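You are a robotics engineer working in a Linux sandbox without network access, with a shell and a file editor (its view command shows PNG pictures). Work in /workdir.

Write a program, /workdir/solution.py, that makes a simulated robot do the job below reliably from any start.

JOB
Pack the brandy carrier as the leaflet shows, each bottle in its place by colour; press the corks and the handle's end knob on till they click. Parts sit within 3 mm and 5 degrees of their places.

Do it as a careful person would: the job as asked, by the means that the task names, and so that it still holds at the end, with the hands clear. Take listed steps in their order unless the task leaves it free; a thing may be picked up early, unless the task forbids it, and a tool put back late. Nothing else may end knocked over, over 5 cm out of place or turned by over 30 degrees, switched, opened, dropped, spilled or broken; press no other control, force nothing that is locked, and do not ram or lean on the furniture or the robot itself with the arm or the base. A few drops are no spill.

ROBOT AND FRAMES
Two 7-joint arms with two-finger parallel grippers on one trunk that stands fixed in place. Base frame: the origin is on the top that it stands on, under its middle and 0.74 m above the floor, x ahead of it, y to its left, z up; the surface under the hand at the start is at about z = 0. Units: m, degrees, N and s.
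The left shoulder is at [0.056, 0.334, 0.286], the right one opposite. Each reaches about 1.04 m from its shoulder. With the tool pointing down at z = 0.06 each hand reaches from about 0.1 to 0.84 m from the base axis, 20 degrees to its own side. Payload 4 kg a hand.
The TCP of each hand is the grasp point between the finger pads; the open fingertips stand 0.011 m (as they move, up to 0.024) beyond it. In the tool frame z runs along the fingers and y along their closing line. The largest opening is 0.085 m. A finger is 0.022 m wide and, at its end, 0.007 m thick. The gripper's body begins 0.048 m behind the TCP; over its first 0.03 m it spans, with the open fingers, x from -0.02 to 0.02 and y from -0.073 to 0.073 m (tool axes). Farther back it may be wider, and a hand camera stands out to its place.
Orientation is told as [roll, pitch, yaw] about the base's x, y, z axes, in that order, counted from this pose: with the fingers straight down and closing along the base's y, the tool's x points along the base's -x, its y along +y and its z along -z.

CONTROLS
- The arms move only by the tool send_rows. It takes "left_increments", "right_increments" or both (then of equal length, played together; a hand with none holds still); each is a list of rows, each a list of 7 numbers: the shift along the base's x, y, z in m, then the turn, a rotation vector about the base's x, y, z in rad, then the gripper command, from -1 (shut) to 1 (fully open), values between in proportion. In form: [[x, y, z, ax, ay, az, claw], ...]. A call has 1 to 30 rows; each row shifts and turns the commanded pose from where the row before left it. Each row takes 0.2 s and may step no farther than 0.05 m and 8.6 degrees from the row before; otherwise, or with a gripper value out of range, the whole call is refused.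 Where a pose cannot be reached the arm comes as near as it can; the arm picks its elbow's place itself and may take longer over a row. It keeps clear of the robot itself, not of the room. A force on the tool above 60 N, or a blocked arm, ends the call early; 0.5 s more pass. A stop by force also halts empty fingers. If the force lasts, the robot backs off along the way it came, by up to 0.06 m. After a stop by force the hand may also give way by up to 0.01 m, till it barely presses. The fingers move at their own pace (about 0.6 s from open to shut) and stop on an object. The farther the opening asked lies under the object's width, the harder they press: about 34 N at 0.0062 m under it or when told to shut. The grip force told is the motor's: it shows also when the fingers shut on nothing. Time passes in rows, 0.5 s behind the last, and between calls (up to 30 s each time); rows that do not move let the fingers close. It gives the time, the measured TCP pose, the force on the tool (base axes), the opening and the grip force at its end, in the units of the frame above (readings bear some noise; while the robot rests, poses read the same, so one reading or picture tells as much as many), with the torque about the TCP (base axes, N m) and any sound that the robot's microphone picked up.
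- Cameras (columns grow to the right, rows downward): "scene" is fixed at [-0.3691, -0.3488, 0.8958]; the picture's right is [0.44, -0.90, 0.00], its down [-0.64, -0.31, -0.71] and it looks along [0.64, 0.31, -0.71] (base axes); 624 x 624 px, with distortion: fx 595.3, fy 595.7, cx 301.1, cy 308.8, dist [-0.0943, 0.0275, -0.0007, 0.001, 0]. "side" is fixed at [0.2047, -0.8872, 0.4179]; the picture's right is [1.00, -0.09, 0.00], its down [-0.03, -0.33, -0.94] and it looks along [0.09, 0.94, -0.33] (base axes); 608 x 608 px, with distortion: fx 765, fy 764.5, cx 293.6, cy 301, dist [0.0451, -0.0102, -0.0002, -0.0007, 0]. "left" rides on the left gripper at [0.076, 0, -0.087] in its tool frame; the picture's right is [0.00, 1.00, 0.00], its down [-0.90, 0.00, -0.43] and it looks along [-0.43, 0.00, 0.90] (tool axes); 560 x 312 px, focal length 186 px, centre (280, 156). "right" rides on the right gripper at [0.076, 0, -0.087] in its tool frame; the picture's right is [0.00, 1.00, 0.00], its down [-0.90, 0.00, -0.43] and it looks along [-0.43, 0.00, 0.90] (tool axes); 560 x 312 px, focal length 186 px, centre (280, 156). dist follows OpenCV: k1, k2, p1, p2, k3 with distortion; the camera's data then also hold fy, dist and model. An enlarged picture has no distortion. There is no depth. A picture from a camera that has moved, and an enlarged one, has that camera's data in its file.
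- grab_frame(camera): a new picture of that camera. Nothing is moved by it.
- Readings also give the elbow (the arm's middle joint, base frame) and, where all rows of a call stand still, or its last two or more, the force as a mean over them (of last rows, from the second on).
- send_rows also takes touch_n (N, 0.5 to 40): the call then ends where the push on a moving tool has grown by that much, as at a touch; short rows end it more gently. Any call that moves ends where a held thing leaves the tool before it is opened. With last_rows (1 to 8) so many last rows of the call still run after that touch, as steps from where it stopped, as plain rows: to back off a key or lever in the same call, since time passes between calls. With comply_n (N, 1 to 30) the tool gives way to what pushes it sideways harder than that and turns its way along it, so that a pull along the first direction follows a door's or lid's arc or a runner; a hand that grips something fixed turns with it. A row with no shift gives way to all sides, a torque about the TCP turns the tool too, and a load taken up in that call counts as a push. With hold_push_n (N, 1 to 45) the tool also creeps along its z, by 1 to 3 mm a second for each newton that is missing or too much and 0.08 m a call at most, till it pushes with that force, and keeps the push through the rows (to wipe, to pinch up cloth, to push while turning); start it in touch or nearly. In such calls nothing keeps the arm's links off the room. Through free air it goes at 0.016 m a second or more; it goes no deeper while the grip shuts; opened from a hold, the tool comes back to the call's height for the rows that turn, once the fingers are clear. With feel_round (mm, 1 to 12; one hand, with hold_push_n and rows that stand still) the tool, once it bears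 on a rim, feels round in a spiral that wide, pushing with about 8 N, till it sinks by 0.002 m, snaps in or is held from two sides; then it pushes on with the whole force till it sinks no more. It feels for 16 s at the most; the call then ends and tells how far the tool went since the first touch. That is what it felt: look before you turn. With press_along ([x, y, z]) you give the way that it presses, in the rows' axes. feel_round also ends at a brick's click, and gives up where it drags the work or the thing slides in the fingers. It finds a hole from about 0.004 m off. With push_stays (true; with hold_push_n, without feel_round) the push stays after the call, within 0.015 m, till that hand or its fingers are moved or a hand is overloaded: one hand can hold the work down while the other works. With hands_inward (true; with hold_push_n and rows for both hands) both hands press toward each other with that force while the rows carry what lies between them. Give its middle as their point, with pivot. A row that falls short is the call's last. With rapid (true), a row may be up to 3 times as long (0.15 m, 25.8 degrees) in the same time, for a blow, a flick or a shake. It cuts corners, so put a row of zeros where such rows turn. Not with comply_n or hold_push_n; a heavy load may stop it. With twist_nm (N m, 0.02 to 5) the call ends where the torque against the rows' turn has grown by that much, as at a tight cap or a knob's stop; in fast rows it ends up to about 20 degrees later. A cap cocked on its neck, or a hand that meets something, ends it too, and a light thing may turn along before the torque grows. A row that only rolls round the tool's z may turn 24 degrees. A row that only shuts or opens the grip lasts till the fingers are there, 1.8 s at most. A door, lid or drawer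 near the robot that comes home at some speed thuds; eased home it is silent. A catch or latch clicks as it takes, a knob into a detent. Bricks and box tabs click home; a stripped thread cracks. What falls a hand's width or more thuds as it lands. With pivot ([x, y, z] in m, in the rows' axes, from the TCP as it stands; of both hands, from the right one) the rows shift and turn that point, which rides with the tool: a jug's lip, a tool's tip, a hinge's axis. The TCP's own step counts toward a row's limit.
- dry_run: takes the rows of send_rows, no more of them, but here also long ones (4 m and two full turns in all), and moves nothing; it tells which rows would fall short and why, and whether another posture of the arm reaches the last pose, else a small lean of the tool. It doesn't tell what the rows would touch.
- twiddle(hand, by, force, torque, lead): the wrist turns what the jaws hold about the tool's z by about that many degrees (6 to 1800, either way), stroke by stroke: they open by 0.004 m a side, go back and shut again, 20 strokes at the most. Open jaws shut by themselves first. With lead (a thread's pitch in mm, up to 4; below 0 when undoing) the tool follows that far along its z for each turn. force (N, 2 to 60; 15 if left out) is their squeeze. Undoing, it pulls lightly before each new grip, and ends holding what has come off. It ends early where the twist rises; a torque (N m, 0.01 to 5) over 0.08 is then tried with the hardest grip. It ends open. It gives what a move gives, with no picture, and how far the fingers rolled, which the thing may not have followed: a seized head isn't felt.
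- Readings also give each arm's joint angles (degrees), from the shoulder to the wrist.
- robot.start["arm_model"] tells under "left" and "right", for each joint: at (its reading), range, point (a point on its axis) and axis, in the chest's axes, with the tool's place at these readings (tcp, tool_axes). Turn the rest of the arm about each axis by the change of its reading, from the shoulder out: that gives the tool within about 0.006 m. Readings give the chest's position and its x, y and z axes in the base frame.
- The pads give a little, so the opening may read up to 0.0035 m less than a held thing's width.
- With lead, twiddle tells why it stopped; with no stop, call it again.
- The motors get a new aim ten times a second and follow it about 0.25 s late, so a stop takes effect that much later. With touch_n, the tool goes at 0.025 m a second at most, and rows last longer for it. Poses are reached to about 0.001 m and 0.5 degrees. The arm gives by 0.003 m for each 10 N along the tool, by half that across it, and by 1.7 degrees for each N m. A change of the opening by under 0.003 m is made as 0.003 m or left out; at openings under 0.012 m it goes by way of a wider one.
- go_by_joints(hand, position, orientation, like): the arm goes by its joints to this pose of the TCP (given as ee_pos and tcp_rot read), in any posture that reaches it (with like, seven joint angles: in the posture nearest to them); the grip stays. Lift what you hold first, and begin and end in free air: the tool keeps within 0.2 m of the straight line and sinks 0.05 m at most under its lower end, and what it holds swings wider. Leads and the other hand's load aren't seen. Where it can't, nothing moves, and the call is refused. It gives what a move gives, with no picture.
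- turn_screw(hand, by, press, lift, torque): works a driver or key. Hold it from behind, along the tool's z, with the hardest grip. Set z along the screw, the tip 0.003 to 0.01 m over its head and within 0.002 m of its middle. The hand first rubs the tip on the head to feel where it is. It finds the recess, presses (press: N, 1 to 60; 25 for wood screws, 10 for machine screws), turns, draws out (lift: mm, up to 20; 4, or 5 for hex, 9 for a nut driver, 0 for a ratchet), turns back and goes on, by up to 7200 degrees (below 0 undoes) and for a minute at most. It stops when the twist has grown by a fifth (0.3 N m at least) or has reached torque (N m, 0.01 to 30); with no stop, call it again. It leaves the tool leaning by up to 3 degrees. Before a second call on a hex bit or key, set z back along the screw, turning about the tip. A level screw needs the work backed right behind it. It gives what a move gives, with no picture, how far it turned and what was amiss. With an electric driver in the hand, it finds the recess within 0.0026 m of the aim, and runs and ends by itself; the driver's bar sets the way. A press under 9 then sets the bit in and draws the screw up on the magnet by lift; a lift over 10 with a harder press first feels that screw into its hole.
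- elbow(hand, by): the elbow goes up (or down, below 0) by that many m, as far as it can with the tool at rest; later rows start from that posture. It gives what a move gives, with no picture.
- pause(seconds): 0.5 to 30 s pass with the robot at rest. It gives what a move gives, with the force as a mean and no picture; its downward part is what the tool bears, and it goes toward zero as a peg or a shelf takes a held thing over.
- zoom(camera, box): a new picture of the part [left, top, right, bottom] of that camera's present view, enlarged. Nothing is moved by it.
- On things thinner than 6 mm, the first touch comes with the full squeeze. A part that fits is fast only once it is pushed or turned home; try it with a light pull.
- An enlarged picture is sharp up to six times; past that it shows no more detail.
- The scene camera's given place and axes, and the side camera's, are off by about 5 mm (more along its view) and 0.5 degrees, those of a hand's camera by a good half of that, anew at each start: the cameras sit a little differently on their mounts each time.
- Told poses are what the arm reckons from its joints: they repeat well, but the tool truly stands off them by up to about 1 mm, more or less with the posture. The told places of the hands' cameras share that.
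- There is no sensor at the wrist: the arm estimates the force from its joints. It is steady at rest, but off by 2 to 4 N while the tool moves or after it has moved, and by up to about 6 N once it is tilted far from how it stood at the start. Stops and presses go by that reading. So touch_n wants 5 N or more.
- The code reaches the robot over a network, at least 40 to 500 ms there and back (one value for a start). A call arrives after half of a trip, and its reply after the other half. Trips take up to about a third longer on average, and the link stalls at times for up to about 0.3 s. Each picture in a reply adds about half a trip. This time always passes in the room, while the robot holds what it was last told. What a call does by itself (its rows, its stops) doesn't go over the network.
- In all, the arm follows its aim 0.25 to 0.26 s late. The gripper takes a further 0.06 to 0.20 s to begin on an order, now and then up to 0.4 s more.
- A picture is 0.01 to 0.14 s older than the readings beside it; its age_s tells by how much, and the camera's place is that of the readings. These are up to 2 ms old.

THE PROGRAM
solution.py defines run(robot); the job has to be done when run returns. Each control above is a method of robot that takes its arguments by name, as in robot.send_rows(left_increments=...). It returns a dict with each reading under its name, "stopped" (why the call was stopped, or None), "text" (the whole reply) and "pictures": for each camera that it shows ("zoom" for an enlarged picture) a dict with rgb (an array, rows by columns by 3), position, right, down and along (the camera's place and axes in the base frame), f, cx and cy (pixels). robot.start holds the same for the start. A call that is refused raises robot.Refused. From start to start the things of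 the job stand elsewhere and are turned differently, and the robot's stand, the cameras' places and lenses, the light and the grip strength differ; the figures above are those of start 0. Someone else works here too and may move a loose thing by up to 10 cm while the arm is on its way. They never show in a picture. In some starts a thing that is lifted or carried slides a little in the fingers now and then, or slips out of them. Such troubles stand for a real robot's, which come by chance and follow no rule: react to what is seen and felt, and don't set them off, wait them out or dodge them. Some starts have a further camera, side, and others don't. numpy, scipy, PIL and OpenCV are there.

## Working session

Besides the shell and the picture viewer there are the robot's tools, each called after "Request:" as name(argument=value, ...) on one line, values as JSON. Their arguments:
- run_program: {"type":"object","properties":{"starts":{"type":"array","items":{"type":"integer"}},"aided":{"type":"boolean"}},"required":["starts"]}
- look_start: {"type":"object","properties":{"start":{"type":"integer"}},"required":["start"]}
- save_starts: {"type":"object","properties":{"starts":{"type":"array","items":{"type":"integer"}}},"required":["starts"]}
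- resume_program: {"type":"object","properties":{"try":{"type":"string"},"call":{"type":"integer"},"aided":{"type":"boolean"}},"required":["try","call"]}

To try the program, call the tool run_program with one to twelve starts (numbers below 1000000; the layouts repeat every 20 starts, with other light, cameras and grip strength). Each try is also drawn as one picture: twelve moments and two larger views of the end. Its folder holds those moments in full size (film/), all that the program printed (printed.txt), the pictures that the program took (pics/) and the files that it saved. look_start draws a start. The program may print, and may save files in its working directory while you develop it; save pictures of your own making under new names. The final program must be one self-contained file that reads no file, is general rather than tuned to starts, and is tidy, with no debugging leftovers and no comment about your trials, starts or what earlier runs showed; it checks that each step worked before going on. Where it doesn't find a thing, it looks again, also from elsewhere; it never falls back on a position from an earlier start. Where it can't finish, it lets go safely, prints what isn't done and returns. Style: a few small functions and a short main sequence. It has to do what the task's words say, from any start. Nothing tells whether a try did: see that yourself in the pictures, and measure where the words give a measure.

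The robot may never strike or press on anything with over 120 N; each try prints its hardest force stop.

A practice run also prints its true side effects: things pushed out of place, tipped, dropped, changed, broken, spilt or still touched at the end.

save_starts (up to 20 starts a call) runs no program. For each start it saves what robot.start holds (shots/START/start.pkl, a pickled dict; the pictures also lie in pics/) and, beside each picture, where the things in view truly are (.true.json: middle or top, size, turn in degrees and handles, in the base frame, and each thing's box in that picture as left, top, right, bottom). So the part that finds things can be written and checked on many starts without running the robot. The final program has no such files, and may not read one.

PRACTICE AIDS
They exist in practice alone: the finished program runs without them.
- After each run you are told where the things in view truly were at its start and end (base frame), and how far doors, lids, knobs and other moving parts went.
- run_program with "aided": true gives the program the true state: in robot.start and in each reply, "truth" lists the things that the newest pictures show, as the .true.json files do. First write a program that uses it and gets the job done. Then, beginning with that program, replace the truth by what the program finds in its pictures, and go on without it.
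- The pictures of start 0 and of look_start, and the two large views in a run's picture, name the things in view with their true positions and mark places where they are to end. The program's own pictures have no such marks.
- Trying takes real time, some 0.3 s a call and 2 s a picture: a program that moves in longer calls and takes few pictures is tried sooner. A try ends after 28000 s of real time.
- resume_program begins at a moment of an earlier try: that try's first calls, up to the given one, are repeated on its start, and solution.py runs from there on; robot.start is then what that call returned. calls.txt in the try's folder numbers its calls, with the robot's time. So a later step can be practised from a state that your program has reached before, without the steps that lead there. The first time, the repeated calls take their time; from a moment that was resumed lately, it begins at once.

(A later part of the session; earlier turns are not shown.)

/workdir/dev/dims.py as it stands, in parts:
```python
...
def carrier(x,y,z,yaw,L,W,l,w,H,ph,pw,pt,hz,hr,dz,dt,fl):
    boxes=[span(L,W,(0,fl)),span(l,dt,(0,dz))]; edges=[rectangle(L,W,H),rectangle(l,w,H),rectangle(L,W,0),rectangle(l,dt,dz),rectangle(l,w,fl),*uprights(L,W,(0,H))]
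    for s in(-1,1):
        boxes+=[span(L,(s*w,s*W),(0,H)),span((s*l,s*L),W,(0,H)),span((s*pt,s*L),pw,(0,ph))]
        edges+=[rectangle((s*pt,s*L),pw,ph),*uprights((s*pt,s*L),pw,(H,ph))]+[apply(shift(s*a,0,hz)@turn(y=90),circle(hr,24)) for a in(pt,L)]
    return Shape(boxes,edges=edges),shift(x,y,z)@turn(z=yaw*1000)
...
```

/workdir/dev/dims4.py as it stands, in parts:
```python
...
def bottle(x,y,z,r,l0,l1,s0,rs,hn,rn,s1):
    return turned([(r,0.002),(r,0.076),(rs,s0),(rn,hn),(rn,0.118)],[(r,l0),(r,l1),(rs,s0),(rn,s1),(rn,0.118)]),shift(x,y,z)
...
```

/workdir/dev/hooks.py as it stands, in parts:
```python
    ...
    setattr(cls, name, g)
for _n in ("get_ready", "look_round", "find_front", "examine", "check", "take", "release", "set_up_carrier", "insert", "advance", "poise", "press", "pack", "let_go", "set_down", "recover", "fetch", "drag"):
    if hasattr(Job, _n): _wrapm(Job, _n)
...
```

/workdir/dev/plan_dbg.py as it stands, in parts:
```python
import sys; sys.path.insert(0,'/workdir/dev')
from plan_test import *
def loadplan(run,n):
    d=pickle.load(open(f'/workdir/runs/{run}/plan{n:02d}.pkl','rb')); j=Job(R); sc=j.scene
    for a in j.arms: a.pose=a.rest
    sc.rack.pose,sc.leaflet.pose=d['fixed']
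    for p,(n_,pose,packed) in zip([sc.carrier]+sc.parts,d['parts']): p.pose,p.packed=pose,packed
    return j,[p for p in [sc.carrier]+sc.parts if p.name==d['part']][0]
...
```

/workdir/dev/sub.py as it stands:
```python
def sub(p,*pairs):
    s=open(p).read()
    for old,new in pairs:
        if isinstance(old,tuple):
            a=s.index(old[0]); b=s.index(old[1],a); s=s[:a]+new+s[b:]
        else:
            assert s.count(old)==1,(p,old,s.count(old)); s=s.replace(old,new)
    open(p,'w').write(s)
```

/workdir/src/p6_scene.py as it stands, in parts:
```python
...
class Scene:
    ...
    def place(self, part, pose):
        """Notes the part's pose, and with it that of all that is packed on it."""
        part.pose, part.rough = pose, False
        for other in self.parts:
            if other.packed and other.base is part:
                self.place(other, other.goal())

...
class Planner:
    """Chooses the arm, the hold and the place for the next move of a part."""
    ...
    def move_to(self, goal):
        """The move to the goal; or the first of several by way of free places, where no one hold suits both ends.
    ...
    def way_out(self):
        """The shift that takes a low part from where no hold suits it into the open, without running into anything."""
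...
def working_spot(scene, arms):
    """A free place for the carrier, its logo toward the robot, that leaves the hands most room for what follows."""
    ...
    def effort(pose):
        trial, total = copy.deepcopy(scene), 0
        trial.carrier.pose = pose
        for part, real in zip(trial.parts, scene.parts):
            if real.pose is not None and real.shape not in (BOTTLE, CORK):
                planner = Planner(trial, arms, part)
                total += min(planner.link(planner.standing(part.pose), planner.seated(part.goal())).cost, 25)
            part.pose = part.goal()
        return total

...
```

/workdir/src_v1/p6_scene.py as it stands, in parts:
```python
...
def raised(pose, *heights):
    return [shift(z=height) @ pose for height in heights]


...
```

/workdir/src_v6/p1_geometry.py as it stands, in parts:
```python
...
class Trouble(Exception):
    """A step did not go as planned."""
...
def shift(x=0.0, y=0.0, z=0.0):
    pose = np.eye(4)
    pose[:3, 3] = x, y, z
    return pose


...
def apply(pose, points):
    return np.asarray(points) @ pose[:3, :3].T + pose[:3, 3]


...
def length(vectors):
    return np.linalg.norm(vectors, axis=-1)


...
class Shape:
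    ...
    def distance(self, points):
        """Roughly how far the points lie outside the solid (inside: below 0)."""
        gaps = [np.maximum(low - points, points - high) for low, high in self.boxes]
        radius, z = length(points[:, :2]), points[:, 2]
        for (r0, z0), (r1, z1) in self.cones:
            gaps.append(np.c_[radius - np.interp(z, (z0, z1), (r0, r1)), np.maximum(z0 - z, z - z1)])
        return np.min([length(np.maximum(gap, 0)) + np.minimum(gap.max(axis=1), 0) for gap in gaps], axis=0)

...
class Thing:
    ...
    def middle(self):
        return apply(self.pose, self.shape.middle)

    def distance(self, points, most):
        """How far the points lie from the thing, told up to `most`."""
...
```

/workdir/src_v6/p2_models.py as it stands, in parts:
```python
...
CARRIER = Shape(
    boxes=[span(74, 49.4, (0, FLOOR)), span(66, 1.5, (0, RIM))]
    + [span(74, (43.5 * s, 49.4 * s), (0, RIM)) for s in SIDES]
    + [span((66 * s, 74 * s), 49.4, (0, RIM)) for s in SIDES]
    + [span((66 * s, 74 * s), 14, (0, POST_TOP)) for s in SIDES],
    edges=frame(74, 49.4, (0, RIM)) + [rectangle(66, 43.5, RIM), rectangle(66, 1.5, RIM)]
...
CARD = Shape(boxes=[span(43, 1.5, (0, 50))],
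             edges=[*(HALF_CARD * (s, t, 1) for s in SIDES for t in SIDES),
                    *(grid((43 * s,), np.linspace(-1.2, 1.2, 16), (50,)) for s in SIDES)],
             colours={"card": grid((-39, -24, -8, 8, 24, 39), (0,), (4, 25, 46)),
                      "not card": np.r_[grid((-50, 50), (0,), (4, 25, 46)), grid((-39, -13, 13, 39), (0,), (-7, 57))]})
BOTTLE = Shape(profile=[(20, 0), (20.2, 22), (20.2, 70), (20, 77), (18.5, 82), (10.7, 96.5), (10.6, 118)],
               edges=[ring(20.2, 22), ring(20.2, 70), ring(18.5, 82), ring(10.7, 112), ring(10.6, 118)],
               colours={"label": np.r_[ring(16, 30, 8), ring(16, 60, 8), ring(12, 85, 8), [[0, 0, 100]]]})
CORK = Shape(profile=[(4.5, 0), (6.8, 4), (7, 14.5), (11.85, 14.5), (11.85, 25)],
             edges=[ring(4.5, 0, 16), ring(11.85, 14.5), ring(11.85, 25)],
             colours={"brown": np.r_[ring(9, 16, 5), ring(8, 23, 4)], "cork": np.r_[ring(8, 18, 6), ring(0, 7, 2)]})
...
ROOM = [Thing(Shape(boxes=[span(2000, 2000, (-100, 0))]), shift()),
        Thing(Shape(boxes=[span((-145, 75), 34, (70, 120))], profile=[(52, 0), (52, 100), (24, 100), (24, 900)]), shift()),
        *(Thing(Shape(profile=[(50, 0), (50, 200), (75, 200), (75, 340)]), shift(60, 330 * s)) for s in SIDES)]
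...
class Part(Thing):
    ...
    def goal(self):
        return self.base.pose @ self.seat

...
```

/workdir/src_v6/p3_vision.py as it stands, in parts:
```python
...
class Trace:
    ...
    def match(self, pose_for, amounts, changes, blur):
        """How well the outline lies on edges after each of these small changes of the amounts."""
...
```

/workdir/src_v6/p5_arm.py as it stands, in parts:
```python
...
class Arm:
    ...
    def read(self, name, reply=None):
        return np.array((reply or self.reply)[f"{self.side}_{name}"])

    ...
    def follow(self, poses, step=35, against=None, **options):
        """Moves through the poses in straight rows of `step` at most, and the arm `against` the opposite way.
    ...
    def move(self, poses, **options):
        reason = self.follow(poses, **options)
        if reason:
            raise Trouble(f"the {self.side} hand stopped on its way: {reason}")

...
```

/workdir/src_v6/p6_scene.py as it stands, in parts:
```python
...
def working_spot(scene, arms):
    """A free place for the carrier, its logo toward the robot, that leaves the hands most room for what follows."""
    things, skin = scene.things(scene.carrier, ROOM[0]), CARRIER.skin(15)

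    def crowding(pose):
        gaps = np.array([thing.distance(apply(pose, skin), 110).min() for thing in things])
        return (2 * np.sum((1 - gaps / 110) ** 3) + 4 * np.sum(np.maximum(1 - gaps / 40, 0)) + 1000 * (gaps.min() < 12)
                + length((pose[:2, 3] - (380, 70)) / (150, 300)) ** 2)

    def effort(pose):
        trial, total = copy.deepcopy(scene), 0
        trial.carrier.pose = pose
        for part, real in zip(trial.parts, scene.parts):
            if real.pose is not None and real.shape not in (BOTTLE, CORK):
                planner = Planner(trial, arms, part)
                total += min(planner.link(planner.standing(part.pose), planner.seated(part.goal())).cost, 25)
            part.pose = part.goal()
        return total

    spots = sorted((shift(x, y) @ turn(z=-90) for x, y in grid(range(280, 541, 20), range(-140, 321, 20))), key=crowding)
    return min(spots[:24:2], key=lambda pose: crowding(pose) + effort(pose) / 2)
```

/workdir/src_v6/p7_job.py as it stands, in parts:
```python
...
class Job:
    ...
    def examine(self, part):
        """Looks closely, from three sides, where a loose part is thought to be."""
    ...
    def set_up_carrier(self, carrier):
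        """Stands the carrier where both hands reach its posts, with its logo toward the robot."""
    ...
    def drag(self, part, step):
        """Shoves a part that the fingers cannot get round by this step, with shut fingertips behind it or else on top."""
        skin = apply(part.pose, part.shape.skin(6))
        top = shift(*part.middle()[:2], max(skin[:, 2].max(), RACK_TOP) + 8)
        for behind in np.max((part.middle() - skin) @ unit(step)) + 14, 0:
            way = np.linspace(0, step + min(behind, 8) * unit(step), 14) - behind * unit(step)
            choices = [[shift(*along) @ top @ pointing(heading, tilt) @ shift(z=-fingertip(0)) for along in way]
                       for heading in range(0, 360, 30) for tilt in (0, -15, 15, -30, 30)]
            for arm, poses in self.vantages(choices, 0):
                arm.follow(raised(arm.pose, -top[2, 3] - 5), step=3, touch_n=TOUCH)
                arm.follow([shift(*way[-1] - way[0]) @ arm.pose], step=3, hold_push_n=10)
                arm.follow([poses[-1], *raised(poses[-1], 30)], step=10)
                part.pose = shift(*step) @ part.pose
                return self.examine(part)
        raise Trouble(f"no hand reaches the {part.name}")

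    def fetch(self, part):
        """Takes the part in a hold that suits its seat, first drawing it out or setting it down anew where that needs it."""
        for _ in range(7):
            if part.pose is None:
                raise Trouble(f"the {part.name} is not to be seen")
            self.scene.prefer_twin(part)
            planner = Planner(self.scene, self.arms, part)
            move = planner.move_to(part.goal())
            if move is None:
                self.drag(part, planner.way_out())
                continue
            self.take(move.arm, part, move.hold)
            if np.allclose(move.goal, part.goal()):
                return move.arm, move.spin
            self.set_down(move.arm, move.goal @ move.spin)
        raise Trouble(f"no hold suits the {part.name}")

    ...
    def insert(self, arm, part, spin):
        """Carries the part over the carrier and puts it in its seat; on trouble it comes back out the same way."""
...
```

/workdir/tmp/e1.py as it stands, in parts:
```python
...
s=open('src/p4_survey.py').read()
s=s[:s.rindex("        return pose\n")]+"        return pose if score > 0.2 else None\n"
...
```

```bash
cd /workdir && export OMP_NUM_THREADS=1 OPENBLAS_NUM_THREADS=1 && cp src_v6/p6_scene.py src/ && python3 - <<'EOF'
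import sys; sys.path.insert(0, "/workdir/dev")
from sub import sub
sub("/workdir/src/p6_scene.py",
 ('''    things, skin = scene.things(scene.carrier, ROOM[0]), CARRIER.skin(15)
''', '''    packed = [part for part in scene.parts if part.packed]
    things, skin = scene.things(scene.carrier, ROOM[0], *packed), CARRIER.skin(15)
'''))
EOF
./build.sh > /dev/null; cat > tmp/tspot.py <<'EOF'
import sys; sys.path.insert(0,'/workdir/dev')
from plan_dbg import *
for run,n in ("022_start342",8),("022_start342",9),("022_start359",9),("022_start359",13):
    j,part=loadplan(run,n); sc=j.scene
    for it in range(4):
        skin=apply(part.pose,part.shape.skin(8))
        pl=Planner(sc,j.arms,part); m=pl.move_to(part.goal())
        print(run,n,"card",part.middle().round(),"carrier",sc.carrier.pose[:2,3].round(),"gap",sc.carrier.distance(skin,200).min().round(), "MOVE" if m else "")
        if m: break
        if it == 0: sc.place(sc.carrier,working_spot(sc,j.arms))
        else: part.pose = shift(*pl.way_out()) @ part.pose
EOF
python3 tmp/tspot.py
```

```text
022_start342 8 card [432. -79.   2.] carrier [361.  40.] gap 20.0 
022_start342 8 card [432. -79.   2.] carrier [300.  40.] gap 45.0 
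022_start342 8 card [412. -45.   2.] carrier [300.  40.] gap 20.0 MOVE
022_start342 9 card [397. -68.   2.] carrier [361.  40.] gap 9.0 
022_start342 9 card [397. -68.   2.] carrier [360.  60.] gap 29.0 
022_start342 9 card [431. -48.   2.] carrier [360.  60.] gap 9.0 MOVE
022_start359 9 card [411. -80.   2.] carrier [403.  81.] gap 61.0 
022_start359 9 card [411. -80.   2.] carrier [400. 100.] gap 81.0 
022_start359 9 card [451. -11.   2.] carrier [400. 100.] gap 12.0 MOVE
022_start359 13 card [375. -52.   2.] carrier [403.  81.] gap 34.0 
022_start359 13 card [375. -52.   2.] carrier [400. 100.] gap 52.0 MOVE
```

```bash
cd /workdir && export OMP_NUM_THREADS=1 OPENBLAS_NUM_THREADS=1 && python3 - <<'EOF'
import sys; sys.path.insert(0, "/workdir/dev")
from sub import sub
sub("/workdir/src/p6_scene.py",
 ("            if real.pose is not None and real.shape not in (BOTTLE, CORK):", "            if not (real.pose is None or real.packed or real.shape in (BOTTLE, CORK)):"))
sub("/workdir/src/p7_job.py",
 ('''                arm.follow([poses[-1], *raised(poses[-1], 30)], step=10)
                part.pose = shift(*step) @ part.pose
                return self.examine(part)
        raise Trouble(f"no hand reaches the {part.name}")
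''', '''                arm.move(raised(arm.pose, top[2, 3] + 35), step=10)
                part.pose = shift(*step) @ part.pose
                return
        raise Trouble(f"no hand reaches the {part.name}")

    def make_room(self, part, planner):
        """Frees a part that no hold suits: shoves it out, or stands the carrier aside while that holds no bottle."""
        carrier = self.scene.carrier
        hemmed_in = part.shape is CARD and length(part.middle() - carrier.middle()) < 200
        if hemmed_in and length((working_spot(self.scene, self.arms) - carrier.pose)[:2, 3]) > 15:
            self.set_up_carrier(carrier)
        else:
            self.drag(part, planner.way_out())
        self.examine(part)
'''),
 ("                self.drag(part, planner.way_out())\n                continue", "                self.make_room(part, planner)\n                continue"))
EOF
sed -i 's/"fetch", "drag")/"fetch", "drag", "make_room")/' dev/hooks.py
grep -n "drag" -B2 -A14 src/p7_job.py | sed -n 1,24p; grep -n "drag" runs/022_*/log.txt | wc -l
python3 - <<'EOF'
# how well did the drags of run 022 work?
import glob,re,numpy as np
for f in sorted(glob.glob("/workdir/runs/022*/log.txt")):
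    L=open(f).read().splitlines(); pos=None
    for i,l in enumerate(L):
        m=re.match(r"  -> +\(array\(\[(.*?)\]",l)
        if m: pos=np.array([float(x) for x in m[1].split(",")])
        if l.startswith("drag"):
            seg=L[i:i+16]; P=lambda s:np.array([float(x) for x in re.search(r"-> \[(.*?)\]",s)[1].split()])
            t=[s for s in seg if "touch_n" in s][0]; h=[s for s in seg if "hold_push" in s][0]
            n=next((re.match(r"  -> +\(array\(\[(.*?)\]",s) for s in L[i:i+30] if s.startswith("  -> ")),None)
            new=None if not n else np.array([float(x) for x in n[1].split(",")])
            print(f[-11:-8],"card",pos,"start off",(P(t)-pos)[:2].round(),"z",P(t)[2].round(),"hand",(P(h)-P(t))[:2].round(),"card moved",None if new is None else (new-pos)[:2])
EOF
```

```text
165-        self.sight_carrier([move.arm.look_at(carrier)])
166-
167:    def drag(self, part, step):
168-        """Shoves a part that the fingers cannot get round by this step, with shut fingertips behind it or else on top."""
169-        skin = apply(part.pose, part.shape.skin(6))
170-        top = shift(*part.middle()[:2], max(skin[:, 2].max(), RACK_TOP) + 8)
171-        for behind in np.max((part.middle() - skin) @ unit(step)) + 14, 0:
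172-            way = np.linspace(0, step + min(behind, 8) * unit(step), 14) - behind * unit(step)
173-            choices = [[shift(*along) @ top @ pointing(heading, tilt) @ shift(z=-fingertip(0)) for along in way]
174-                       for heading in range(0, 360, 30) for tilt in (0, -15, 15, -30, 30)]
175-            for arm, poses in self.vantages(choices, 0):
176-                arm.follow(raised(arm.pose, -top[2, 3] - 5), step=3, touch_n=TOUCH)
177-                arm.follow([shift(*way[-1] - way[0]) @ arm.pose], step=3, hold_push_n=10)
178-                arm.move(raised(arm.pose, top[2, 3] + 35), step=10)
179-                part.pose = shift(*step) @ part.pose
180-                return
181-        raise Trouble(f"no hand reaches the {part.name}")
--
188-            self.set_up_carrier(carrier)
189-        else:
190:            self.drag(part, planner.way_out())
191-        self.examine(part)
192-
193-    def fetch(self, part):
36
341 card [364. -52.  15.] start off [-45.   9.] z 27.0 hand [32. -5.] card moved [ 44. -14.]
342 card [432. -79.   2.] start off [11. -6.] z 31.0 hand [-39.  11.] card moved [-35.  11.]
342 card [397. -68.   2.] start off [-48. -23.] z 38.0 hand [35. 18.] card moved [30.  0.]
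342 card [427. -68.   2.] start off [66.  4.] z 47.0 hand [-50.  -4.] card moved [-27.   2.]
342 card [400. -66.   2.] start off [-57.   5.] z 26.0 hand [ 41. -12.] card moved [35. -3.]
342 card [435. -69.   2.] start off [11. -6.] z 30.0 hand [-40.   2.] card moved [-35.   3.]
342 card [400. -66.   2.] start off [-59.   4.] z 28.0 hand [ 42. -12.] card moved [36. -3.]
342 card [436. -69.   2.] start off [11. -5.] z 30.0 hand [-39.   1.] card moved [-37.   2.]
342 card [399. -68.   2.] start off [-59.   5.] z 30.0 hand [ 41. -11.] card moved [36. -1.]
342 card [435. -69.   2.] start off [ -6. -11.] z 30.0 hand [-33.   3.] card moved [-31.   1.]
345 card [ 365. -258.   14.] start off [-21.  51.] z 45.0 hand [ 21. -40.] card moved [  3. -14.]
345 card [ 368. -272.    2.] start off [16. 54.] z 46.0 hand [ -39. -137.] card moved [-16. -58.]
345 card [ 352. -330.    2.] start off [39. 43.] z 28.0 hand [-45. -71.] card moved [-30. -45.]
347 card [545. -26.   2.] start off [-31.  54.] z 24.0 hand [ 25. -40.] card moved [ 23. -35.]
350 card [ 420. -303.   15.] start off [13. 45.] z 44.0 hand [-22. -82.] card moved [ -7. -41.]
351 card [432.   1.  16.] start off [-37. -48.] z 27.0 hand [60. 63.] card moved [39. 62.]
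353 card [ 454. -318.   28.] start off [52. 45.] z 33.0 hand [-21. -44.] card moved None
359 card [418. -98.  15.] start off [ 54. -31.] z 43.0 hand [-37.  23.] card moved [-7. 18.]
359 card [411. -80.   2.] start off [ 59. -16.] z 42.0 hand [-42.  11.] card moved [-12.   2.]
359 card [399. -78.   2.] start off [ 44. -43.] z 42.0 hand [-60.  60.] card moved [-16.  16.]
359 card [383. -62.   2.] start off [ 45. -44.] z 44.0 hand [-31.  33.] card moved [-6.  9.]
359 card [377. -53.   2.] start off [ 44. -44.] z 42.0 hand [-30.  29.] card moved [-2.  1.]
359 card [375. -52.   2.] start off [ 46. -44.] z 42.0 hand [-30.  30.] card moved [0. 1.]
359 card [375. -51.   2.] start off [ 44. -44.] z 42.0 hand [-30.  30.] card moved [0. 1.]
359 card [375. -50.   2.] start off [ 44. -44.] z 36.0 hand [-29.  29.] card moved [-10.  25.]
359 card [365. -25.   2.] start off [ -5. -11.] z 30.0 hand [ 22. -32.] card moved [ 22. -32.]
359 card [387. -57.   2.] start off [-34. -52.] z 35.0 hand [25. 36.] card moved [12. 21.]
359 card [399. -36.   2.] start off [ -6. -10.] z 30.0 hand [ -2. -31.] card moved [ -7. -36.]
359 card [392. -72.   2.] start off [-44. -37.] z 38.0 hand [109.  74.] card moved [48. 36.]
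359 card [440. -36.   2.] start off [52. 36.] z 28.0 hand [-33. -28.] card moved [-13. -20.]
359 card [427. -56.   2.] start off [ -6. -10.] z 30.0 hand [-71.  23.] card moved [-68.  21.]
359 card [358. -34.   3.] start off [ 61. -36.] z 28.0 hand [-40.  25.] card moved [-24.  15.]
359 card [334. -19.   2.] start off [-43.  37.] z 26.0 hand [ 31. -31.] card moved [ 32. -23.]
359 card [366. -42.   2.] start off [ 54. -50.] z 28.0 hand [-33.  34.] card moved [-21.  15.]
359 card [345. -27.   2.] start off [ 53. -26.] z 26.0 hand [-39.  14.] card moved [-36.  17.]
359 card [309. -10.   2.] start off [0. 7.] z 32.0 hand [-129.   -0.] card moved [-112.   -1.]
```

```bash
cd /workdir && ls && wc -l src/* && cat build.sh
```

```text
build.sh
dev
pics
runs
shots
solution.py
src
src_v1
src_v3
src_v4
src_v5
src_v6
start0
tmp
  171 src/p1_geometry.py
  209 src/p2_models.py
  118 src/p3_vision.py
   78 src/p4_survey.py
  175 src/p5_arm.py
  280 src/p6_scene.py
  350 src/p7_job.py
 1381 total
#!/bin/bash
cd /workdir
cat src/p*.py > solution.py
[ "$1" = final ] || cat dev/hooks.py >> solution.py
python3 -c "import ast;ast.parse(open('solution.py').read())" && wc -l solution.py
```

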